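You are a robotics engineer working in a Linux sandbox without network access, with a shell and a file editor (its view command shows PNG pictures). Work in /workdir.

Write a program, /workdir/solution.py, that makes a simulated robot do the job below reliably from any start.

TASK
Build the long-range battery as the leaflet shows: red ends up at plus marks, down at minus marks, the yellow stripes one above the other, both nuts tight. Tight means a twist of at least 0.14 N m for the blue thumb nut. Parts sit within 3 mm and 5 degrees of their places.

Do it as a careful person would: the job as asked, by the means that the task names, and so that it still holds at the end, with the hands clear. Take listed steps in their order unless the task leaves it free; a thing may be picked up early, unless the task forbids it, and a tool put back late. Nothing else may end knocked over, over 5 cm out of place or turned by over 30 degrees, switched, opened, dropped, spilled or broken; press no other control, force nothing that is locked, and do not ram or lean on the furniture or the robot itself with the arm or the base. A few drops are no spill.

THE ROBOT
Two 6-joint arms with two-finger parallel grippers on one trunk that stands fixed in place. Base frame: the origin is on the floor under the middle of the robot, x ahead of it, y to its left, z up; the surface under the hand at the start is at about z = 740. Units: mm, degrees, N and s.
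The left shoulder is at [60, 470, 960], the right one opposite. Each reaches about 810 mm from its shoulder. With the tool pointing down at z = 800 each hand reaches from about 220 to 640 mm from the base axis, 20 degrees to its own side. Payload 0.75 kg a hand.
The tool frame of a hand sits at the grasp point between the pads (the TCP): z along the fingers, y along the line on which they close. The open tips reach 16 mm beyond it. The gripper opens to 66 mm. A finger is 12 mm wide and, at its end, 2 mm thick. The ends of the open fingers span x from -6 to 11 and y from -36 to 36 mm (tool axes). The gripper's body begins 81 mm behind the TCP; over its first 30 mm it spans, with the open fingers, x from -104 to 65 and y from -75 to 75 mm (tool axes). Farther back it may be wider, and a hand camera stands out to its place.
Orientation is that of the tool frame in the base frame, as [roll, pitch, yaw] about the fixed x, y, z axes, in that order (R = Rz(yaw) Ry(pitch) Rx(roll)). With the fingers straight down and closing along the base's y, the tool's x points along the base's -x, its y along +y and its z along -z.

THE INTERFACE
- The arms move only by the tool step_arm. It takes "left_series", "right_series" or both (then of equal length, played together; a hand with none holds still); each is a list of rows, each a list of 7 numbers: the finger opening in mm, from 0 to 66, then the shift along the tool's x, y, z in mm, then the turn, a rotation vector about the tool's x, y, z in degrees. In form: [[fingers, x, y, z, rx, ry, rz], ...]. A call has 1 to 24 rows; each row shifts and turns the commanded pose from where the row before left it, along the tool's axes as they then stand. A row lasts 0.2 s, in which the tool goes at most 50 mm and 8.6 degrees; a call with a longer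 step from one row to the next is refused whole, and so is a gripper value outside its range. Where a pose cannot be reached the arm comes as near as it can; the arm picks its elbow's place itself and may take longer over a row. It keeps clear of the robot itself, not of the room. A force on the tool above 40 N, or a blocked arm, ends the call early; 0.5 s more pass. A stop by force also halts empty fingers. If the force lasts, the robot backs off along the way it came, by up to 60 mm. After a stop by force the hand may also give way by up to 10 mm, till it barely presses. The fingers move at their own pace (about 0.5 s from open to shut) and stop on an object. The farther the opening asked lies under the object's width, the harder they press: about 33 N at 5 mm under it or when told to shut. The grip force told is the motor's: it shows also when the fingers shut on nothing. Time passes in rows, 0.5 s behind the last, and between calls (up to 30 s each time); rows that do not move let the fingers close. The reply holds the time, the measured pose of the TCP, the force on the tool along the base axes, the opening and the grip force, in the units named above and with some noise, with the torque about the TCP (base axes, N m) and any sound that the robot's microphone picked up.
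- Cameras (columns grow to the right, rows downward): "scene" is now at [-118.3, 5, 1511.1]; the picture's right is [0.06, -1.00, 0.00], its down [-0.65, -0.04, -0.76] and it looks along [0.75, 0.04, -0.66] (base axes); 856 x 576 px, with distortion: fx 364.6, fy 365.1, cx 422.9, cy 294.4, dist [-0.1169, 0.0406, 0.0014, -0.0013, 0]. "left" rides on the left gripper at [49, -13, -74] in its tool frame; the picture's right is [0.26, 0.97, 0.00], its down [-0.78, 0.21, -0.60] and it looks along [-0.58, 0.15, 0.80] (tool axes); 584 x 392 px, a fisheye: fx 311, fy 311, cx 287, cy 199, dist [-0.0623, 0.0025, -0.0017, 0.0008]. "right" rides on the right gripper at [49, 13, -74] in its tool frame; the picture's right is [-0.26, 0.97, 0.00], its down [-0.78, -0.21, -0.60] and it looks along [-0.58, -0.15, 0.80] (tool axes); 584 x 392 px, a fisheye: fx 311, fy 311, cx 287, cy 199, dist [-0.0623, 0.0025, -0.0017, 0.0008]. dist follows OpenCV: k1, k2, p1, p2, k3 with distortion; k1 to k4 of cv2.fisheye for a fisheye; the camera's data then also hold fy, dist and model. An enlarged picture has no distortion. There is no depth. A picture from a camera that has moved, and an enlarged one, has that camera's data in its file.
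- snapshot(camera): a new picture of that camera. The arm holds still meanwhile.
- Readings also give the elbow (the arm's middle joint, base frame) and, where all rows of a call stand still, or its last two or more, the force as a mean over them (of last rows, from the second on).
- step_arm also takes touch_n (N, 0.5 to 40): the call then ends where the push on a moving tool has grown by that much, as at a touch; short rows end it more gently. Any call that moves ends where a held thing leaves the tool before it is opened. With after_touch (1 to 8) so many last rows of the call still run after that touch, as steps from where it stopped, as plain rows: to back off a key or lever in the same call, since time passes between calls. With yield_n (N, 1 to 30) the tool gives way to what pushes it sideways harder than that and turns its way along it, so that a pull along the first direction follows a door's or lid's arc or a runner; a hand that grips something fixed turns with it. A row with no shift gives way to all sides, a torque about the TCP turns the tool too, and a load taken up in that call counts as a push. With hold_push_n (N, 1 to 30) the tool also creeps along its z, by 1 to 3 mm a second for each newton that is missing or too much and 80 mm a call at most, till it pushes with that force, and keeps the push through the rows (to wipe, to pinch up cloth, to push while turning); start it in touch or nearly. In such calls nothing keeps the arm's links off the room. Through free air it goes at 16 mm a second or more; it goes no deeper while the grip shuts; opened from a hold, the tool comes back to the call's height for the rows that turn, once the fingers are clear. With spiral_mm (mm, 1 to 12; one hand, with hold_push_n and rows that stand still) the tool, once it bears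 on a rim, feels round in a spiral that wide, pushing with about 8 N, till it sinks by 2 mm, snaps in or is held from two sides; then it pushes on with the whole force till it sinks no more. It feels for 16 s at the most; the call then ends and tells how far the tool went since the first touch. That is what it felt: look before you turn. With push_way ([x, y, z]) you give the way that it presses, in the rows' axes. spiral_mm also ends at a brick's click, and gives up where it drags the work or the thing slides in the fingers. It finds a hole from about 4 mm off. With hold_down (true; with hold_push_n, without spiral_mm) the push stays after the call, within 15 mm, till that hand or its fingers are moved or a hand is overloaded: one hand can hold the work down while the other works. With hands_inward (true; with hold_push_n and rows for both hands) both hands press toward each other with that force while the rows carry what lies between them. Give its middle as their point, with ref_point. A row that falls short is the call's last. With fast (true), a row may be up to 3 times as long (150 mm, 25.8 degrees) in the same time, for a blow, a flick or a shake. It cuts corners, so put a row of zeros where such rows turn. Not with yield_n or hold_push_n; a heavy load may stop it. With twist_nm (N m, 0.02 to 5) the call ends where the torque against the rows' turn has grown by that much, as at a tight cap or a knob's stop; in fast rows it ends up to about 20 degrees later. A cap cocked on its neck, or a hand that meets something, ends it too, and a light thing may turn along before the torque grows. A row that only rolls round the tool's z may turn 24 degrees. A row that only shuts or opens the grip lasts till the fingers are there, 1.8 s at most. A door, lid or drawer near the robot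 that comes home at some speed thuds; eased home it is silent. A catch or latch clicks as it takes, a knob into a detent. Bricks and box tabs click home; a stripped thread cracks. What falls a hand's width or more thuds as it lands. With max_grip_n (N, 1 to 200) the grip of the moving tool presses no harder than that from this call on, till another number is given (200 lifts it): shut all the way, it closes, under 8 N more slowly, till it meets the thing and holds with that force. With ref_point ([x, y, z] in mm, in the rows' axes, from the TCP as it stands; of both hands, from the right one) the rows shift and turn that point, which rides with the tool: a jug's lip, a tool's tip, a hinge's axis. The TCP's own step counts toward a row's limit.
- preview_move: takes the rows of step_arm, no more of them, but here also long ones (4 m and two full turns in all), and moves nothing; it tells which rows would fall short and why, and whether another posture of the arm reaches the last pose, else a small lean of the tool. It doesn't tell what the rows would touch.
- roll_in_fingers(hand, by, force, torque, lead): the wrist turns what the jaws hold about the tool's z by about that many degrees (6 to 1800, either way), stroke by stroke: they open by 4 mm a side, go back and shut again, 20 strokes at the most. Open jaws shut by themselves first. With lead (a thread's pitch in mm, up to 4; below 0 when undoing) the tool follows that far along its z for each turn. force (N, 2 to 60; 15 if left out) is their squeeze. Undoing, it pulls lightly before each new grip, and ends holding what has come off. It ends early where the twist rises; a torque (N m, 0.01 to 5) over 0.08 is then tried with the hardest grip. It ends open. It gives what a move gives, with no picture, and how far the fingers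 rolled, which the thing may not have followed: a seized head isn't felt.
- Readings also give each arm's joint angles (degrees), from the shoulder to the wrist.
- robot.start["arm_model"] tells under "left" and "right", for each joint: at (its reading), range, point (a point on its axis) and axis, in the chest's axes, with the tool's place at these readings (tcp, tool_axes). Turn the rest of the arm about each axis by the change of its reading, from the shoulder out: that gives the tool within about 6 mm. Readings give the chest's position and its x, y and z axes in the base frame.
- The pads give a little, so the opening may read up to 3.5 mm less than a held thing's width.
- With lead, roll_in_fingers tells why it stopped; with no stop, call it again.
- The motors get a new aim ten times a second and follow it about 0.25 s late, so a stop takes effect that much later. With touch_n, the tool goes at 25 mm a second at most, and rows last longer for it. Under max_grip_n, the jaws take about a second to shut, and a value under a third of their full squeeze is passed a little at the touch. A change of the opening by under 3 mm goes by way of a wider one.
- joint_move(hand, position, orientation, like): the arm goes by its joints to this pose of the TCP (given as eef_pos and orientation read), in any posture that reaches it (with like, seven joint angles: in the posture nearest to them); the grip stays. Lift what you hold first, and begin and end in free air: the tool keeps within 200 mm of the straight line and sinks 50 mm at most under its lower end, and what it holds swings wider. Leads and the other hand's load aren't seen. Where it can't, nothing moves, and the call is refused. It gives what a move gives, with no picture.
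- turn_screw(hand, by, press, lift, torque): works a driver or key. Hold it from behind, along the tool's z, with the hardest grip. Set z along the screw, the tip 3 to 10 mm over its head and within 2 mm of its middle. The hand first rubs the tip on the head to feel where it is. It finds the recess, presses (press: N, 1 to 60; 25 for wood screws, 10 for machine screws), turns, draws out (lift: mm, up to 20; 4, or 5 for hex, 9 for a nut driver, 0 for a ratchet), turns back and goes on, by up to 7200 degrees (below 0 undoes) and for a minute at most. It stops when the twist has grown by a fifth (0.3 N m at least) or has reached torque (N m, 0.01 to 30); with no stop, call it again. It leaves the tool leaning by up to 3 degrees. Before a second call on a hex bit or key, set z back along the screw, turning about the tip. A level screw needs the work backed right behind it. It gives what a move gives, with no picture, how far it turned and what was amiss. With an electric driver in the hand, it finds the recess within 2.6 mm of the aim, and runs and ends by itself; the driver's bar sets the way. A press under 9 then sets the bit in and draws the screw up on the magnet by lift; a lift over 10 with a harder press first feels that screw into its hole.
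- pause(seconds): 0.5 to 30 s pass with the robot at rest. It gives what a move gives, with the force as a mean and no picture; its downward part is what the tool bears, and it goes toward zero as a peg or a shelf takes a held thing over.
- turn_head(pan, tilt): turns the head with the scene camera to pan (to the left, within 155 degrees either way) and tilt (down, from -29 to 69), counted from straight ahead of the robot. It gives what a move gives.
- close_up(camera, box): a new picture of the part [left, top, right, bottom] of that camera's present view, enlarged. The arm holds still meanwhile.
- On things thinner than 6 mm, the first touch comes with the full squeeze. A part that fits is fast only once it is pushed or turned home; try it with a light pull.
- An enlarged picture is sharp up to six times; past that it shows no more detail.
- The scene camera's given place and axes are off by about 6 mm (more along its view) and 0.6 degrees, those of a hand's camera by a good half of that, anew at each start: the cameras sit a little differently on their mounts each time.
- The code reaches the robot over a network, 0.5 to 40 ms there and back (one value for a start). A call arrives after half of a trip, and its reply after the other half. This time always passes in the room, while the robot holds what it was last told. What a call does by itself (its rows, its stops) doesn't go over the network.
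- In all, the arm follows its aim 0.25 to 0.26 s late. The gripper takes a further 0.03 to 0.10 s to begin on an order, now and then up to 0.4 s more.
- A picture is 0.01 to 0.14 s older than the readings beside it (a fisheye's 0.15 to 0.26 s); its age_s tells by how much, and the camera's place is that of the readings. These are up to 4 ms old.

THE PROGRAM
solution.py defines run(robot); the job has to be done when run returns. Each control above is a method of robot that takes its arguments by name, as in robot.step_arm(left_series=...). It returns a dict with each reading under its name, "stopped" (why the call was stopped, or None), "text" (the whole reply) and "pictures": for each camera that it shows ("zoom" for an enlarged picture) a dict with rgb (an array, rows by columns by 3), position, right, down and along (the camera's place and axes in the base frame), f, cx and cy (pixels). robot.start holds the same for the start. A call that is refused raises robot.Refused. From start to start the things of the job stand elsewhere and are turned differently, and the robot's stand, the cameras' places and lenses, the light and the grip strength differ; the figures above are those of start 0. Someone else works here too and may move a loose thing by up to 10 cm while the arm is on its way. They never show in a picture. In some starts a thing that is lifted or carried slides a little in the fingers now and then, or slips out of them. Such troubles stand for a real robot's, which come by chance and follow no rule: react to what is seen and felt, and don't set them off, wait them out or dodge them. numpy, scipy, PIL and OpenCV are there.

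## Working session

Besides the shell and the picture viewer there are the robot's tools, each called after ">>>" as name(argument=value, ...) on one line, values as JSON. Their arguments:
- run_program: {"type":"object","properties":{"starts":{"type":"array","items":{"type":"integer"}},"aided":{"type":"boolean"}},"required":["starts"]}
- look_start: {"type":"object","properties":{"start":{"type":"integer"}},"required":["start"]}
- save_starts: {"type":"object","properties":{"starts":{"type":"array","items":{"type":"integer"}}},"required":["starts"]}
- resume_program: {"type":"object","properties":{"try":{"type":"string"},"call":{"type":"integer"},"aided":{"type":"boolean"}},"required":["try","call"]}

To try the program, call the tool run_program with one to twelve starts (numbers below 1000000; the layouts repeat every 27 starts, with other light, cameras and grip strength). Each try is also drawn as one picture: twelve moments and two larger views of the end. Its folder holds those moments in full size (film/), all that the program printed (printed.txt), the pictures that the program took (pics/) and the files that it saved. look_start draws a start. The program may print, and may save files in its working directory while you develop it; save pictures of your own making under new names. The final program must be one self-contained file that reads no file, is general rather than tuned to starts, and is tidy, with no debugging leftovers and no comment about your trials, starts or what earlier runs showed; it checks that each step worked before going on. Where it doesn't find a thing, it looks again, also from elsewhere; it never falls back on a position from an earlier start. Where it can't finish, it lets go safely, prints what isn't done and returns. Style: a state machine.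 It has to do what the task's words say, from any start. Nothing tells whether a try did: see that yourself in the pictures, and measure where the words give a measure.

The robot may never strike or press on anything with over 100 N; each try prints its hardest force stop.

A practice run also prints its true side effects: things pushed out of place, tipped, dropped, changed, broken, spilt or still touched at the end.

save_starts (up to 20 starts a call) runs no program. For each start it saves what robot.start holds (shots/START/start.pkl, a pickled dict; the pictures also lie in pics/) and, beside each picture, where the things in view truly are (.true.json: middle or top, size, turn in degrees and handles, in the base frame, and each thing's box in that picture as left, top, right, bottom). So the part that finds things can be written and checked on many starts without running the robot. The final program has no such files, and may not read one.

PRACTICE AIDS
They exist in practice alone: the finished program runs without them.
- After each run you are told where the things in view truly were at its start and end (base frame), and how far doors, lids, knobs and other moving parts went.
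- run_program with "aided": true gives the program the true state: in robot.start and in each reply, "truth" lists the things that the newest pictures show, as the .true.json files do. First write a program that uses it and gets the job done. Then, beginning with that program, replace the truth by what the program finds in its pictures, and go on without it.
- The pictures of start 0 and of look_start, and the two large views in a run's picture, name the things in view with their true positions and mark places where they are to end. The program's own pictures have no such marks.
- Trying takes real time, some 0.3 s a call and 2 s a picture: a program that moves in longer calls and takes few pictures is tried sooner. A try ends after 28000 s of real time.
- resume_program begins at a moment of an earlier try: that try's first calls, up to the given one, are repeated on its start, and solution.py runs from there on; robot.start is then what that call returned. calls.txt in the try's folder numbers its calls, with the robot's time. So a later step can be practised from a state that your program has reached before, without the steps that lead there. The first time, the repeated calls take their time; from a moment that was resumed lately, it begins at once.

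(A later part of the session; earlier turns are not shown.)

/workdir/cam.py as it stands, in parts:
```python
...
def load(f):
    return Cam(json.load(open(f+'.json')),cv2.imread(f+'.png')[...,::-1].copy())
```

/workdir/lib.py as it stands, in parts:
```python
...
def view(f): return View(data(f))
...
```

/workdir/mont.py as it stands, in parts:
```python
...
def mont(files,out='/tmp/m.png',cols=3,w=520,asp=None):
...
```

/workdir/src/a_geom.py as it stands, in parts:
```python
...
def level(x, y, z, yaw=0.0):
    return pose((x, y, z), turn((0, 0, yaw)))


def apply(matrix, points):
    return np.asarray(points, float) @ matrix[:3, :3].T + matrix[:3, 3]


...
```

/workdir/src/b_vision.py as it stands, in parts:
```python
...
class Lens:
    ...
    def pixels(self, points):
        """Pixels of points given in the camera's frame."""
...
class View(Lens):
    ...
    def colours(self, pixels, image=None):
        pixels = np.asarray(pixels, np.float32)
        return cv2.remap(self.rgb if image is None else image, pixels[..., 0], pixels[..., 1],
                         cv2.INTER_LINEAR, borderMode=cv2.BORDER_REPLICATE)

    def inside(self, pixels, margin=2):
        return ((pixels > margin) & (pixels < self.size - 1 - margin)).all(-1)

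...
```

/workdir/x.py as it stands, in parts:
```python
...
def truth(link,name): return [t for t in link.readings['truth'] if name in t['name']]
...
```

>>> run_program(starts=[4,5,6,7,8,9,10,11,12,13], aided=true)

```text
start 4: the program ran to its end; ended at 5 s after 8 calls; force stops 0; side effects: none; picture: runs/023_start4/film.png
truly, at the start (base frame, mm): cell holder middle [580.0, 89.0, 784.0], turned -74.0 degrees; teal cell middle [377.0, -204.0, 775.0], turned 84.0 degrees; teal cell middle [432.0, -103.0, 780.0], turned -115.0 degrees; teal cell middle [471.0, 124.0, 775.0], turned -74.0 degrees; teal cell middle [468.0, -27.0, 780.0], turned -115.0 degrees; teal cell middle [452.0, 546.0, 775.0], turned -166.0 degrees; teal cell middle [349.0, 163.0, 780.0], turned -121.0 degrees; contact lid middle [568.0, 357.0, 751.0], turned -129.0 degrees; blue thumb nut middle [619.0, -108.0, 747.0], turned 96.0 degrees; blue thumb nut middle [357.0, -285.0, 747.0], turned 106.0 degrees; cell rack middle [450.0, -65.0, 750.0], turned -115.0 degrees; cell rack middle [371.0, 199.0, 750.0], turned -121.0 degrees
truly, at the end (base frame, mm): cell holder middle [580.0, 89.0, 784.0], turned -74.0 degrees; teal cell middle [377.0, -204.0, 775.0], turned 84.0 degrees; teal cell middle [432.0, -103.0, 780.0], turned -115.0 degrees; teal cell middle [471.0, 124.0, 775.0], turned -74.0 degrees; teal cell middle [468.0, -27.0, 780.0], turned -115.0 degrees; teal cell middle [452.0, 546.0, 775.0], turned -166.0 degrees; teal cell middle [349.0, 163.0, 780.0], turned -121.0 degrees; contact lid middle [568.0, 357.0, 751.0], turned -129.0 degrees; blue thumb nut middle [619.0, -108.0, 747.0], turned 96.0 degrees; blue thumb nut middle [357.0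, -285.0, 747.0], turned 106.0 degrees; flight stack plate middle [403.0, -698.0, 751.0], turned -87.0 degrees; blue motor arm middle [405.0, -781.0, 760.0], turned 4.0 degrees; cell rack middle [371.0, 199.0, 750.0], turned -121.0 degrees; red motor arm middle [400.0, -853.0, 760.0], turned 2.0 degrees
[]
[297.46 289.51] [154.14 103.72] [1101.4 1101.4]
[545.36 307.42] [160.74 108.16] [1054.9 1054.9]
[420.19 242.89] [72.   48.45] [2459.8 2459.8]
[312.82 248.17] [72.   48.45] [2412.1 2412.1]

start 5: the program ran to its end; ended at 5 s after 8 calls; force stops 0; side effects: none; picture: runs/023_start5/film.png
truly, at the start (base frame, mm): cell holder middle [396.0, 113.0, 784.0], turned 9.0 degrees; teal cell middle [502.0, 45.0, 775.0], turned 144.0 degrees; teal cell middle [435.0, -93.0, 780.0], turned -90.0 degrees; teal cell middle [369.0, 440.0, 775.0], turned 26.0 degrees; teal cell middle [435.0, -9.0, 780.0], turned -90.0 degrees; teal cell middle [587.0, -51.0, 775.0], turned 170.0 degrees; teal cell middle [616.0, 123.0, 780.0], turned -87.0 degrees; contact lid middle [544.0, 457.0, 751.0], turned -78.0 degrees; blue thumb nut middle [402.0, -199.0, 747.0], turned 153.0 degrees; blue thumb nut middle [514.0, -199.0, 747.0], turned 101.0 degrees; cell rack middle [435.0, -51.0, 750.0], turned -90.0 degrees
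truly, at the end (base frame, mm): cell holder middle [396.0, 113.0, 784.0], turned 9.0 degrees; teal cell middle [502.0, 45.0, 775.0], turned 144.0 degrees; teal cell middle [435.0, -93.0, 780.0], turned -90.0 degrees; teal cell middle [369.0, 440.0, 775.0], turned 26.0 degrees; teal cell middle [435.0, -9.0, 780.0], turned -90.0 degrees; teal cell middle [587.0, -51.0, 775.0], turned 170.0 degrees; teal cell middle [616.0, 123.0, 780.0], turned -87.0 degrees; contact lid middle [544.0, 457.0, 751.0], turned -78.0 degrees; blue thumb nut middle [402.0, -199.0, 747.0], turned 153.0 degrees; blue thumb nut middle [514.0, -199.0, 747.0], turned 101.0 degrees; flight stack plate middle [403.0, -698.0, 751.0], turned -87.0 degrees; blue motor arm middle [405.0, -781.0, 760.0], turned 4.0 degrees; red motor arm middle [400.0, -853.0, 760.0], turned 2.0 degrees
[]
[313.47 290.2 ] [134.25  90.34] [1102.7 1102.7]
[529.45 305.68] [139.95  94.17] [1056.2 1056.2]
[402.39 302.38] [72.   48.45] [2150.5 2150.5]
[291.03 257.89] [72.   48.45] [2057.4 2057.4]

start 6: the program ran to its end; ended at 5 s after 8 calls; force stops 0; side effects: none; picture: runs/023_start6/film.png
truly, at the start (base frame, mm): cell holder middle [520.0, 78.0, 784.0], turned 178.0 degrees; teal cell middle [359.0, 95.0, 775.0], turned 127.0 degrees; teal cell middle [439.0, -115.0, 780.0], turned -54.0 degrees; teal cell middle [445.0, 155.0, 775.0], turned -176.0 degrees; teal cell middle [389.0, -47.0, 780.0], turned -54.0 degrees; teal cell middle [435.0, 361.0, 775.0], turned 20.0 degrees; teal cell middle [517.0, 217.0, 780.0], turned -92.0 degrees; contact lid middle [517.0, 482.0, 751.0], turned -5.0 degrees; blue thumb nut middle [528.0, -185.0, 747.0], turned 155.0 degrees; blue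 thumb nut middle [479.0, -307.0, 747.0], turned 35.0 degrees; cell rack middle [414.0, -81.0, 750.0], turned -54.0 degrees; cell rack middle [518.0, 259.0, 750.0], turned -92.0 degrees; leaflet middle [751.0, 70.0, 873.0], turned -103.0 degrees
truly, at the end (base frame, mm): cell holder middle [520.0, 78.0, 784.0], turned 178.0 degrees; teal cell middle [359.0, 95.0, 775.0], turned 127.0 degrees; teal cell middle [439.0, -115.0, 780.0], turned -54.0 degrees; teal cell middle [445.0, 155.0, 775.0], turned -176.0 degrees; teal cell middle [389.0, -47.0, 780.0], turned -54.0 degrees; teal cell middle [435.0, 361.0, 775.0], turned 20.0 degrees; teal cell middle [517.0, 217.0, 780.0], turned -92.0 degrees; contact lid middle [517.0, 482.0, 751.0], turned -5.0 degrees; blue thumb nut middle [528.0, -185.0, 747.0], turned 155.0 degrees; blue thumb nut middle [479.0, -307.0, 747.0], turned 35.0 degrees; flight stack plate middle [403.0, -698.0, 751.0], turned -87.0 degrees; blue motor arm middle [405.0, -781.0, 760.0], turned 4.0 degrees; cell rack middle [518.0, 259.0, 750.0], turned -92.0 degrees; red motor arm middle [400.0, -853.0, 760.0], turned 2.0 degrees
[]
[291.71 288.84] [161.31 108.54] [1104.7 1104.7]
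[551.12 307.6 ] [168.23 113.2 ] [1055.1 1055.1]
[422.16 259.76] [72.   48.45] [2585.6 2585.6]
[250.98 257.56] [72.   48.45] [2459.7 2459.7]

start 7: the program ran to its end; ended at 5 s after 8 calls; force stops 0; side effects: none; picture: runs/023_start7/film.png
truly, at the start (base frame, mm): cell holder middle [292.0, 150.0, 784.0], turned -104.0 degrees; teal cell middle [396.0, 73.0, 775.0], turned -20.0 degrees; teal cell middle [484.0, -142.0, 780.0], turned -74.0 degrees; teal cell middle [466.0, 266.0, 775.0], turned 78.0 degrees; teal cell middle [461.0, -61.0, 780.0], turned -74.0 degrees; teal cell middle [562.0, -31.0, 775.0], turned 22.0 degrees; teal cell middle [389.0, 181.0, 780.0], turned -99.0 degrees; contact lid middle [516.0, 389.0, 751.0], turned 13.0 degrees; blue thumb nut middle [587.0, -301.0, 747.0], turned -60.0 degrees; blue thumb nut middle [401.0, -278.0, 747.0], turned 20.0 degrees; cell rack middle [395.0, 222.0, 750.0], turned -99.0 degrees; cell rack middle [473.0, -102.0, 750.0], turned -74.0 degrees
truly, at the end (base frame, mm): cell holder middle [292.0, 150.0, 784.0], turned -104.0 degrees; teal cell middle [396.0, 73.0, 775.0], turned -20.0 degrees; teal cell middle [484.0, -142.0, 780.0], turned -74.0 degrees; teal cell middle [466.0, 266.0, 775.0], turned 78.0 degrees; teal cell middle [461.0, -61.0, 780.0], turned -74.0 degrees; teal cell middle [562.0, -31.0, 775.0], turned 22.0 degrees; teal cell middle [389.0, 181.0, 780.0], turned -99.0 degrees; contact lid middle [516.0, 389.0, 751.0], turned 13.0 degrees; blue thumb nut middle [587.0, -301.0, 747.0], turned -60.0 degrees; blue thumb nut middle [401.0, -278.0, 747.0], turned 20.0 degrees; flight stack plate middle [403.0, -698.0, 751.0], turned -87.0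 degrees; cell rack middle [395.0, 222.0, 750.0], turned -99.0 degrees; blue motor arm middle [405.0, -781.0, 760.0], turned 4.0 degrees; red motor arm middle [400.0, -853.0, 760.0], turned 2.0 degrees
[]
[311.18 288.49] [138.31  93.07] [1105.2 1105.2]
[533.19 304.98] [144.43  97.19] [1047.8 1047.8]
[379.41 337.23] [72.   48.45] [2200.3 2200.3]
[308.39 264.29] [72.   48.45] [2149.2 2149.2]

start 8: the program ran to its end; ended at 5 s after 8 calls; force stops 0; side effects: none; picture: runs/023_start8/film.png
truly, at the start (base frame, mm): cell holder middle [616.0, 139.0, 784.0], turned 130.0 degrees; teal cell middle [539.0, -209.0, 775.0], turned -26.0 degrees; teal cell middle [424.0, -90.0, 780.0], turned -72.0 degrees; teal cell middle [556.0, 4.0, 775.0], turned 98.0 degrees; teal cell middle [397.0, -11.0, 780.0], turned -72.0 degrees; teal cell middle [270.0, 340.0, 775.0], turned 42.0 degrees; teal cell middle [447.0, 138.0, 780.0], turned -106.0 degrees; contact lid middle [331.0, 495.0, 751.0], turned 175.0 degrees; blue thumb nut middle [676.0, -189.0, 747.0], turned -64.0 degrees; blue thumb nut middle [451.0, -336.0, 747.0], turned 22.0 degrees; cell rack middle [458.0, 178.0, 750.0], turned -106.0 degrees; cell rack middle [411.0, -51.0, 750.0], turned -72.0 degrees
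truly, at the end (base frame, mm): cell holder middle [616.0, 139.0, 784.0], turned 130.0 degrees; teal cell middle [539.0, -209.0, 775.0], turned -26.0 degrees; teal cell middle [424.0, -90.0, 780.0], turned -72.0 degrees; teal cell middle [556.0, 4.0, 775.0], turned 98.0 degrees; teal cell middle [397.0, -11.0, 780.0], turned -72.0 degrees; teal cell middle [270.0, 340.0, 775.0], turned 42.0 degrees; teal cell middle [447.0, 138.0, 780.0], turned -106.0 degrees; contact lid middle [331.0, 495.0, 751.0], turned 175.0 degrees; blue thumb nut middle [676.0, -189.0, 747.0], turned -64.0 degrees; blue thumb nut middle [451.0, -336.0, 747.0], turned 22.0 degrees; flight stack plate middle [403.0, -698.0, 751.0], turned -87.0 degrees; blue motor arm middle [405.0, -781.0, 760.0], turned 4.0 degrees; cell rack middle [458.0, 178.0, 750.0], turned -106.0 degrees; red motor arm middle [400.0, -853.0, 760.0], turned 2.0 degrees
[]
[272.67 286.85] [184.21 123.96] [1104.5 1104.5]
[568.93 308.05] [192.01 129.2 ] [1051.9 1051.9]
[396.94 216.96] [72.   48.45] [2926.5 2926.5]
[185.52 325.13] [72.   48.45] [2764.1 2764.1]

start 9: the program ran to its end; ended at 5 s after 8 calls; force stops 0; side effects: none; picture: runs/023_start9/film.png
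truly, at the start (base frame, mm): cell holder middle [529.0, 40.0, 784.0], turned 77.0 degrees; teal cell middle [583.0, -158.0, 775.0], turned -162.0 degrees; teal cell middle [380.0, -129.0, 780.0], turned -103.0 degrees; teal cell middle [592.0, 249.0, 775.0], turned -26.0 degrees; teal cell middle [400.0, -48.0, 780.0], turned -103.0 degrees; teal cell middle [555.0, 139.0, 775.0], turned -180.0 degrees; teal cell middle [422.0, 114.0, 780.0], turned -82.0 degrees; contact lid middle [450.0, 328.0, 751.0], turned 130.0 degrees; blue thumb nut middle [560.0, -235.0, 747.0], turned -142.0 degrees; blue thumb nut middle [466.0, -199.0, 747.0], turned -136.0 degrees; cell rack middle [416.0, 155.0, 750.0], turned -82.0 degrees; cell rack middle [390.0, -88.0, 750.0], turned -103.0 degrees
truly, at the end (base frame, mm): cell holder middle [529.0, 40.0, 784.0], turned 77.0 degrees; teal cell middle [583.0, -158.0, 775.0], turned -162.0 degrees; teal cell middle [380.0, -129.0, 780.0], turned -103.0 degrees; teal cell middle [592.0, 249.0, 775.0], turned -26.0 degrees; teal cell middle [400.0, -48.0, 780.0], turned -103.0 degrees; teal cell middle [555.0, 139.0, 775.0], turned -180.0 degrees; teal cell middle [422.0, 114.0, 780.0], turned -82.0 degrees; contact lid middle [450.0, 328.0, 751.0], turned 130.0 degrees; blue thumb nut middle [560.0, -235.0, 747.0], turned -142.0 degrees; blue thumb nut middle [466.0, -199.0, 747.0], turned -136.0 degrees; flight stack plate middle [403.0, -698.0, 751.0], turned -87.0 degrees; blue motor arm middle [405.0, -781.0, 760.0], turned 4.0 degrees; cell rack middle [416.0, 155.0, 750.0], turned -82.0 degrees; red motor arm middle [400.0, -853.0, 760.0], turned 2.0 degrees
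[]
[313.59 289.94] [134.82  90.72] [1107.1 1107.1]
[530.28 305.81] [140.69  94.67] [1054.7 1054.7]
[437.3  264.29] [72.   48.45] [2151. 2151.]
[325.7  286.46] [72.   48.45] [2115.6 2115.6]

start 10: the program ran to its end; ended at 5 s after 8 calls; force stops 0; side effects: none; picture: runs/023_start10/film.png
truly, at the start (base frame, mm): cell holder middle [410.0, 8.0, 784.0], turned -38.0 degrees; teal cell middle [427.0, -168.0, 775.0], turned 147.0 degrees; teal cell middle [564.0, -122.0, 780.0], turned -103.0 degrees; teal cell middle [336.0, 188.0, 775.0], turned 174.0 degrees; teal cell middle [582.0, -40.0, 780.0], turned -103.0 degrees; teal cell middle [418.0, 110.0, 775.0], turned -140.0 degrees; teal cell middle [548.0, 137.0, 780.0], turned -93.0 degrees; contact lid middle [568.0, 395.0, 751.0], turned -133.0 degrees; blue thumb nut middle [512.0, -189.0, 747.0], turned -169.0 degrees; blue thumb nut middle [394.0, -298.0, 747.0], turned 96.0 degrees; cell rack middle [550.0, 179.0, 750.0], turned -93.0 degrees; cell rack middle [573.0, -81.0, 750.0], turned -103.0 degrees
truly, at the end (base frame, mm): cell holder middle [410.0, 8.0, 784.0], turned -38.0 degrees; teal cell middle [427.0, -168.0, 775.0], turned 147.0 degrees; teal cell middle [564.0, -122.0, 780.0], turned -103.0 degrees; teal cell middle [336.0, 188.0, 775.0], turned 174.0 degrees; teal cell middle [582.0, -40.0, 780.0], turned -103.0 degrees; teal cell middle [418.0, 110.0, 775.0], turned -140.0 degrees; teal cell middle [548.0, 137.0, 780.0], turned -93.0 degrees; contact lid middle [568.0, 395.0, 751.0], turned -133.0 degrees; blue thumb nut middle [512.0, -189.0, 747.0], turned -169.0 degrees; blue thumb nut middle [394.0, -298.0, 747.0], turned 96.0 degrees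; flight stack plate middle [403.0, -698.0, 751.0], turned -87.0 degrees; blue motor arm middle [405.0, -781.0, 760.0], turned 4.0 degrees; red motor arm middle [400.0, -853.0, 760.0], turned 2.0 degrees
[]
[294.47 288.03] [158.26 106.5 ] [1104.7 1104.7]
[548.8  306.61] [165.13 111.12] [1053.9 1053.9]
[450.45 301.33] [72.   48.45] [2534.5 2534.5]
[295.2  244.52] [72.   48.45] [2461.2 2461.2]

start 11: the program ran to its end; ended at 5 s after 8 calls; force stops 0; side effects: none; picture: runs/023_start11/film.png
truly, at the start (base frame, mm): cell holder middle [367.0, -177.0, 784.0], turned 64.0 degrees; teal cell middle [381.0, -293.0, 775.0], turned 87.0 degrees; teal cell middle [516.0, -40.0, 780.0], turned -82.0 degrees; teal cell middle [537.0, 252.0, 775.0], turned -132.0 degrees; teal cell middle [504.0, 44.0, 780.0], turned -82.0 degrees; teal cell middle [462.0, 173.0, 775.0], turned -30.0 degrees; teal cell middle [343.0, 93.0, 780.0], turned -100.0 degrees; contact lid middle [572.0, 426.0, 751.0], turned -148.0 degrees; blue thumb nut middle [488.0, -231.0, 747.0], turned -23.0 degrees; blue thumb nut middle [560.0, -278.0, 747.0], turned -14.0 degrees; cell rack middle [350.0, 134.0, 750.0], turned -100.0 degrees; cell rack middle [510.0, 2.0, 750.0], turned -82.0 degrees; leaflet middle [771.0, 92.0, 873.0], turned -89.0 degrees
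truly, at the end (base frame, mm): cell holder middle [367.0, -177.0, 784.0], turned 64.0 degrees; teal cell middle [381.0, -293.0, 775.0], turned 87.0 degrees; teal cell middle [516.0, -40.0, 780.0], turned -82.0 degrees; teal cell middle [537.0, 252.0, 775.0], turned -132.0 degrees; teal cell middle [504.0, 44.0, 780.0], turned -82.0 degrees; teal cell middle [462.0, 173.0, 775.0], turned -30.0 degrees; teal cell middle [343.0, 93.0, 780.0], turned -100.0 degrees; contact lid middle [572.0, 426.0, 751.0], turned -148.0 degrees; blue thumb nut middle [488.0, -231.0, 747.0], turned -23.0 degrees; blue thumb nut middle [560.0, -278.0, 747.0], turned -14.0 degrees; flight stack plate middle [403.0, -698.0, 751.0], turned -87.0 degrees; blue motor arm middle [405.0, -781.0, 760.0], turned 4.0 degrees; cell rack middle [350.0, 134.0, 750.0], turned -100.0 degrees; red motor arm middle [400.0, -853.0, 760.0], turned 2.0 degrees
[]
[302.39 288.  ] [148.01  99.6 ] [1105.5 1105.5]
[540.37 305.15] [154.33 103.85] [1057.7 1057.7]
[533.34 323.56] [72.   48.45] [2310.9 2310.9]
[292.18 245.52] [72.   48.45] [2287.4 2287.4]

start 12: the program ran to its end; ended at 5 s after 8 calls; force stops 0; side effects: none; picture: runs/023_start12/film.png
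truly, at the start (base frame, mm): cell holder middle [513.0, 6.0, 784.0], turned 49.0 degrees; teal cell middle [590.0, -201.0, 775.0], turned -80.0 degrees; teal cell middle [356.0, -138.0, 780.0], turned -97.0 degrees; teal cell middle [557.0, 121.0, 775.0], turned 147.0 degrees; teal cell middle [366.0, -55.0, 780.0], turned -97.0 degrees; teal cell middle [392.0, 34.0, 775.0], turned -168.0 degrees; teal cell middle [437.0, 164.0, 780.0], turned -62.0 degrees; contact lid middle [546.0, 375.0, 751.0], turned 92.0 degrees; blue thumb nut middle [478.0, -190.0, 747.0], turned -157.0 degrees; blue thumb nut middle [588.0, -344.0, 747.0], turned -122.0 degrees; cell rack middle [418.0, 201.0, 750.0], turned -62.0 degrees; cell rack middle [361.0, -96.0, 750.0], turned -97.0 degrees; leaflet middle [768.0, 145.0, 873.0], turned -80.0 degrees
truly, at the end (base frame, mm): cell holder middle [513.0, 6.0, 784.0], turned 49.0 degrees; teal cell middle [590.0, -201.0, 775.0], turned -80.0 degrees; teal cell middle [356.0, -138.0, 780.0], turned -97.0 degrees; teal cell middle [557.0, 121.0, 775.0], turned 147.0 degrees; teal cell middle [366.0, -55.0, 780.0], turned -97.0 degrees; teal cell middle [392.0, 34.0, 775.0], turned -168.0 degrees; teal cell middle [437.0, 164.0, 780.0], turned -62.0 degrees; contact lid middle [546.0, 375.0, 751.0], turned 92.0 degrees; blue thumb nut middle [478.0, -190.0, 747.0], turned -157.0 degrees; blue thumb nut middle [588.0, -344.0, 747.0], turned -122.0 degrees; flight stack plate middle [403.0, -748.0, 751.0], turned -87.0 degrees; cell rack middle [418.0, 201.0, 750.0], turned -62.0 degrees; blue motor arm middle [405.0, -831.0, 760.0], turned 4.0 degrees
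[]
[300.91 289.73] [150.23 101.09] [1105.4 1105.4]
[542.45 307.3 ] [156.73 105.46] [1052.3 1052.3]
[452.75 267.27] [72.   48.45] [2396.7 2396.7]
[306.72 255.13] [72.   48.45] [2343.1 2343.1]

start 13: the program ran to its end; ended at 5 s after 8 calls; force stops 0; side effects: none; picture: runs/023_start13/film.png
truly, at the start (base frame, mm): cell holder middle [447.0, -15.0, 784.0], turned 101.0 degrees; teal cell middle [645.0, 81.0, 775.0], turned 59.0 degrees; teal cell middle [581.0, -200.0, 780.0], turned -70.0 degrees; teal cell middle [399.0, 246.0, 775.0], turned -161.0 degrees; teal cell middle [552.0, -122.0, 780.0], turned -70.0 degrees; teal cell middle [622.0, 157.0, 775.0], turned -5.0 degrees; teal cell middle [461.0, 152.0, 780.0], turned -100.0 degrees; contact lid middle [638.0, 370.0, 751.0], turned -64.0 degrees; blue thumb nut middle [458.0, -226.0, 747.0], turned 120.0 degrees; blue thumb nut middle [363.0, -283.0, 747.0], turned -102.0 degrees; cell rack middle [468.0, 193.0, 750.0], turned -100.0 degrees; cell rack middle [566.0, -161.0, 750.0], turned -70.0 degrees
truly, at the end (base frame, mm): cell holder middle [447.0, -15.0, 784.0], turned 101.0 degrees; teal cell middle [645.0, 81.0, 775.0], turned 59.0 degrees; teal cell middle [581.0, -200.0, 780.0], turned -70.0 degrees; teal cell middle [399.0, 246.0, 775.0], turned -161.0 degrees; teal cell middle [552.0, -122.0, 780.0], turned -70.0 degrees; teal cell middle [622.0, 157.0, 775.0], turned -5.0 degrees; teal cell middle [461.0, 152.0, 780.0], turned -100.0 degrees; contact lid middle [638.0, 370.0, 751.0], turned -64.0 degrees; blue thumb nut middle [458.0, -226.0, 747.0], turned 120.0 degrees; blue thumb nut middle [363.0, -283.0, 747.0], turned -102.0 degrees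; flight stack plate middle [453.0, -748.0, 751.0], turned -87.0 degrees; cell rack middle [468.0, 193.0, 750.0], turned -100.0 degrees
[]
[282.59 287.79] [173.34 116.64] [1105.7 1105.7]
[561.01 308.32] [180.95 121.76] [1049.8 1049.8]
[466.47 288.19] [72.   48.45] [2775.5 2775.5]
[302.55 219.23] [72.   48.45] [2700.8 2700.8]
```

View /tmp/m.png

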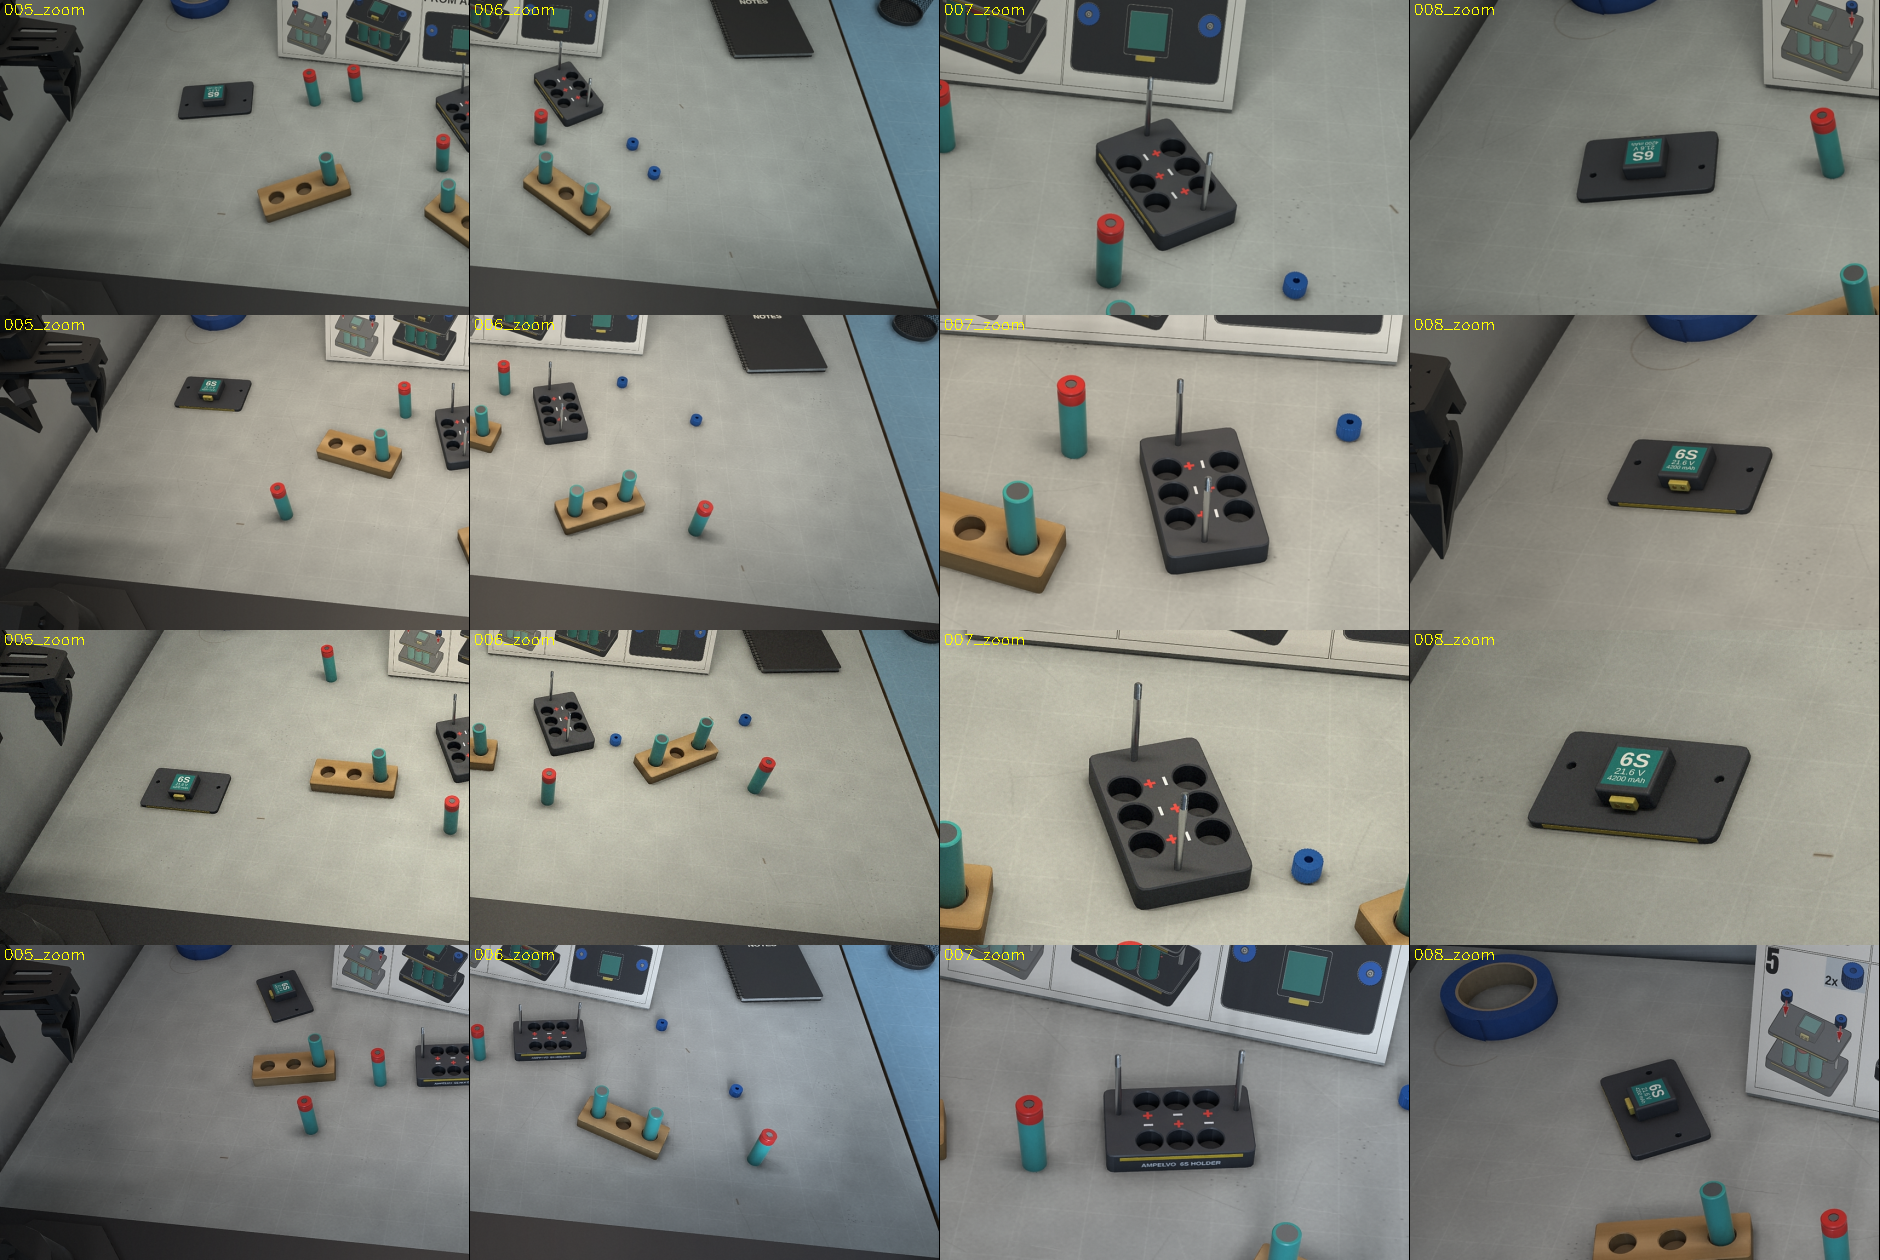

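```bash
cd /workdir && cat > t14.py <<'EOF'
from x import *
import collections
S=collections.defaultdict(list)
for s in range(14):
    d=glob.glob(f'runs/02[23]_start{s}')[0]; T=json.load(open(d+'/truth.json'))
    out={}
    for k in (5,6):
        v=view(f'{d}/pics/00{k}_zoom'); L=np.log(v.rgb+4); P=inv(v.frame)
        g=np.stack(np.meshgrid(np.arange(280,660,10),np.arange(-420,560,10),[740]),-1).reshape(-1,3); px=v.pixels(apply(P,g)); px=px[v.inside(px)]
        c=v.colours(px[None],L)[0]; A=lambda p:(lambda u:np.stack([u[...,0]**0,u[...,0],u[...,1],u[...,0]**2,u[...,0]*u[...,1],u[...,1]**2],-1))(p/400-1)
        w=(norm(c-np.median(c,0),axis=1)<.4)*1.
        for i in range(4): co=np.linalg.lstsq(A(px)*w[:,None],c*w[:,None],rcond=None)[0]; r=c-A(px)@co; w=(norm(r,axis=1)<.2)*1.
        yy,xx=np.mgrid[:576,:856]; R=L-A(np.stack([xx,yy],-1))@co; F=np.dstack([R.mean(2),R[...,0]-R[...,1],R[...,2]-R[...,1]]).astype(np.float32)
        cv2.imwrite(f'/tmp/n{s}_{k}.png',(np.exp(R)*170).clip(0,255)[...,::-1])
        for t in T:
            n=t['name']; c0=np.array(t['centre'])
            if 'teal cell' in n: pts={'teal':c0+(0,0,-12)}; pts.update({'red':c0+(0,0,21)} if t['tilt']<90 else {})
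            elif 'nut' in n: pts={'blue':c0}
            elif 'rack' in n: pts={'wood':apply(level(*c0,t['yaw']),(21,0,10))}
            else: continue
            for key,p in pts.items():
                q=v.pixels(apply(P,p))
                if v.inside(q,30):
                    x,y=q.astype(int); win=F[y-22:y+22,x-22:x+22].reshape(-1,3); dirn={'teal':(0,-1,0),'red':(0,1,0),'blue':(0,0,1),'wood':(0,.3,-1)}[key]
                    S[key].append(np.median(win[np.argsort(win@dirn)[-200:]],0))
    print(s,np.exp(co[0]).round(0),np.std(r[w>0],0))
for k,v in S.items(): print(k,len(v),np.min(v,0),np.median(v,0),np.max(v,0))
mont([f'/tmp/n{s}_{k}.png' for s in range(4,14) for k in (5,6)],cols=4,w=440)
EOF
python3 t14.py
```

```text
Traceback (most recent call last):
  File "/workdir/t14.py", line 13, in <module>
    yy,xx=np.mgrid[:576,:856]; R=L-A(np.stack([xx,yy],-1))@co; F=np.dstack([R.mean(2),R[...,0]-R[...,1],R[...,2]-R[...,1]]).astype(np.float32)
                                 ~^~~~~~~~~~~~~~~~~~~~~~~~~~~
ValueError: operands could not be broadcast together with shapes (575,856,3) (576,856,3) 
```

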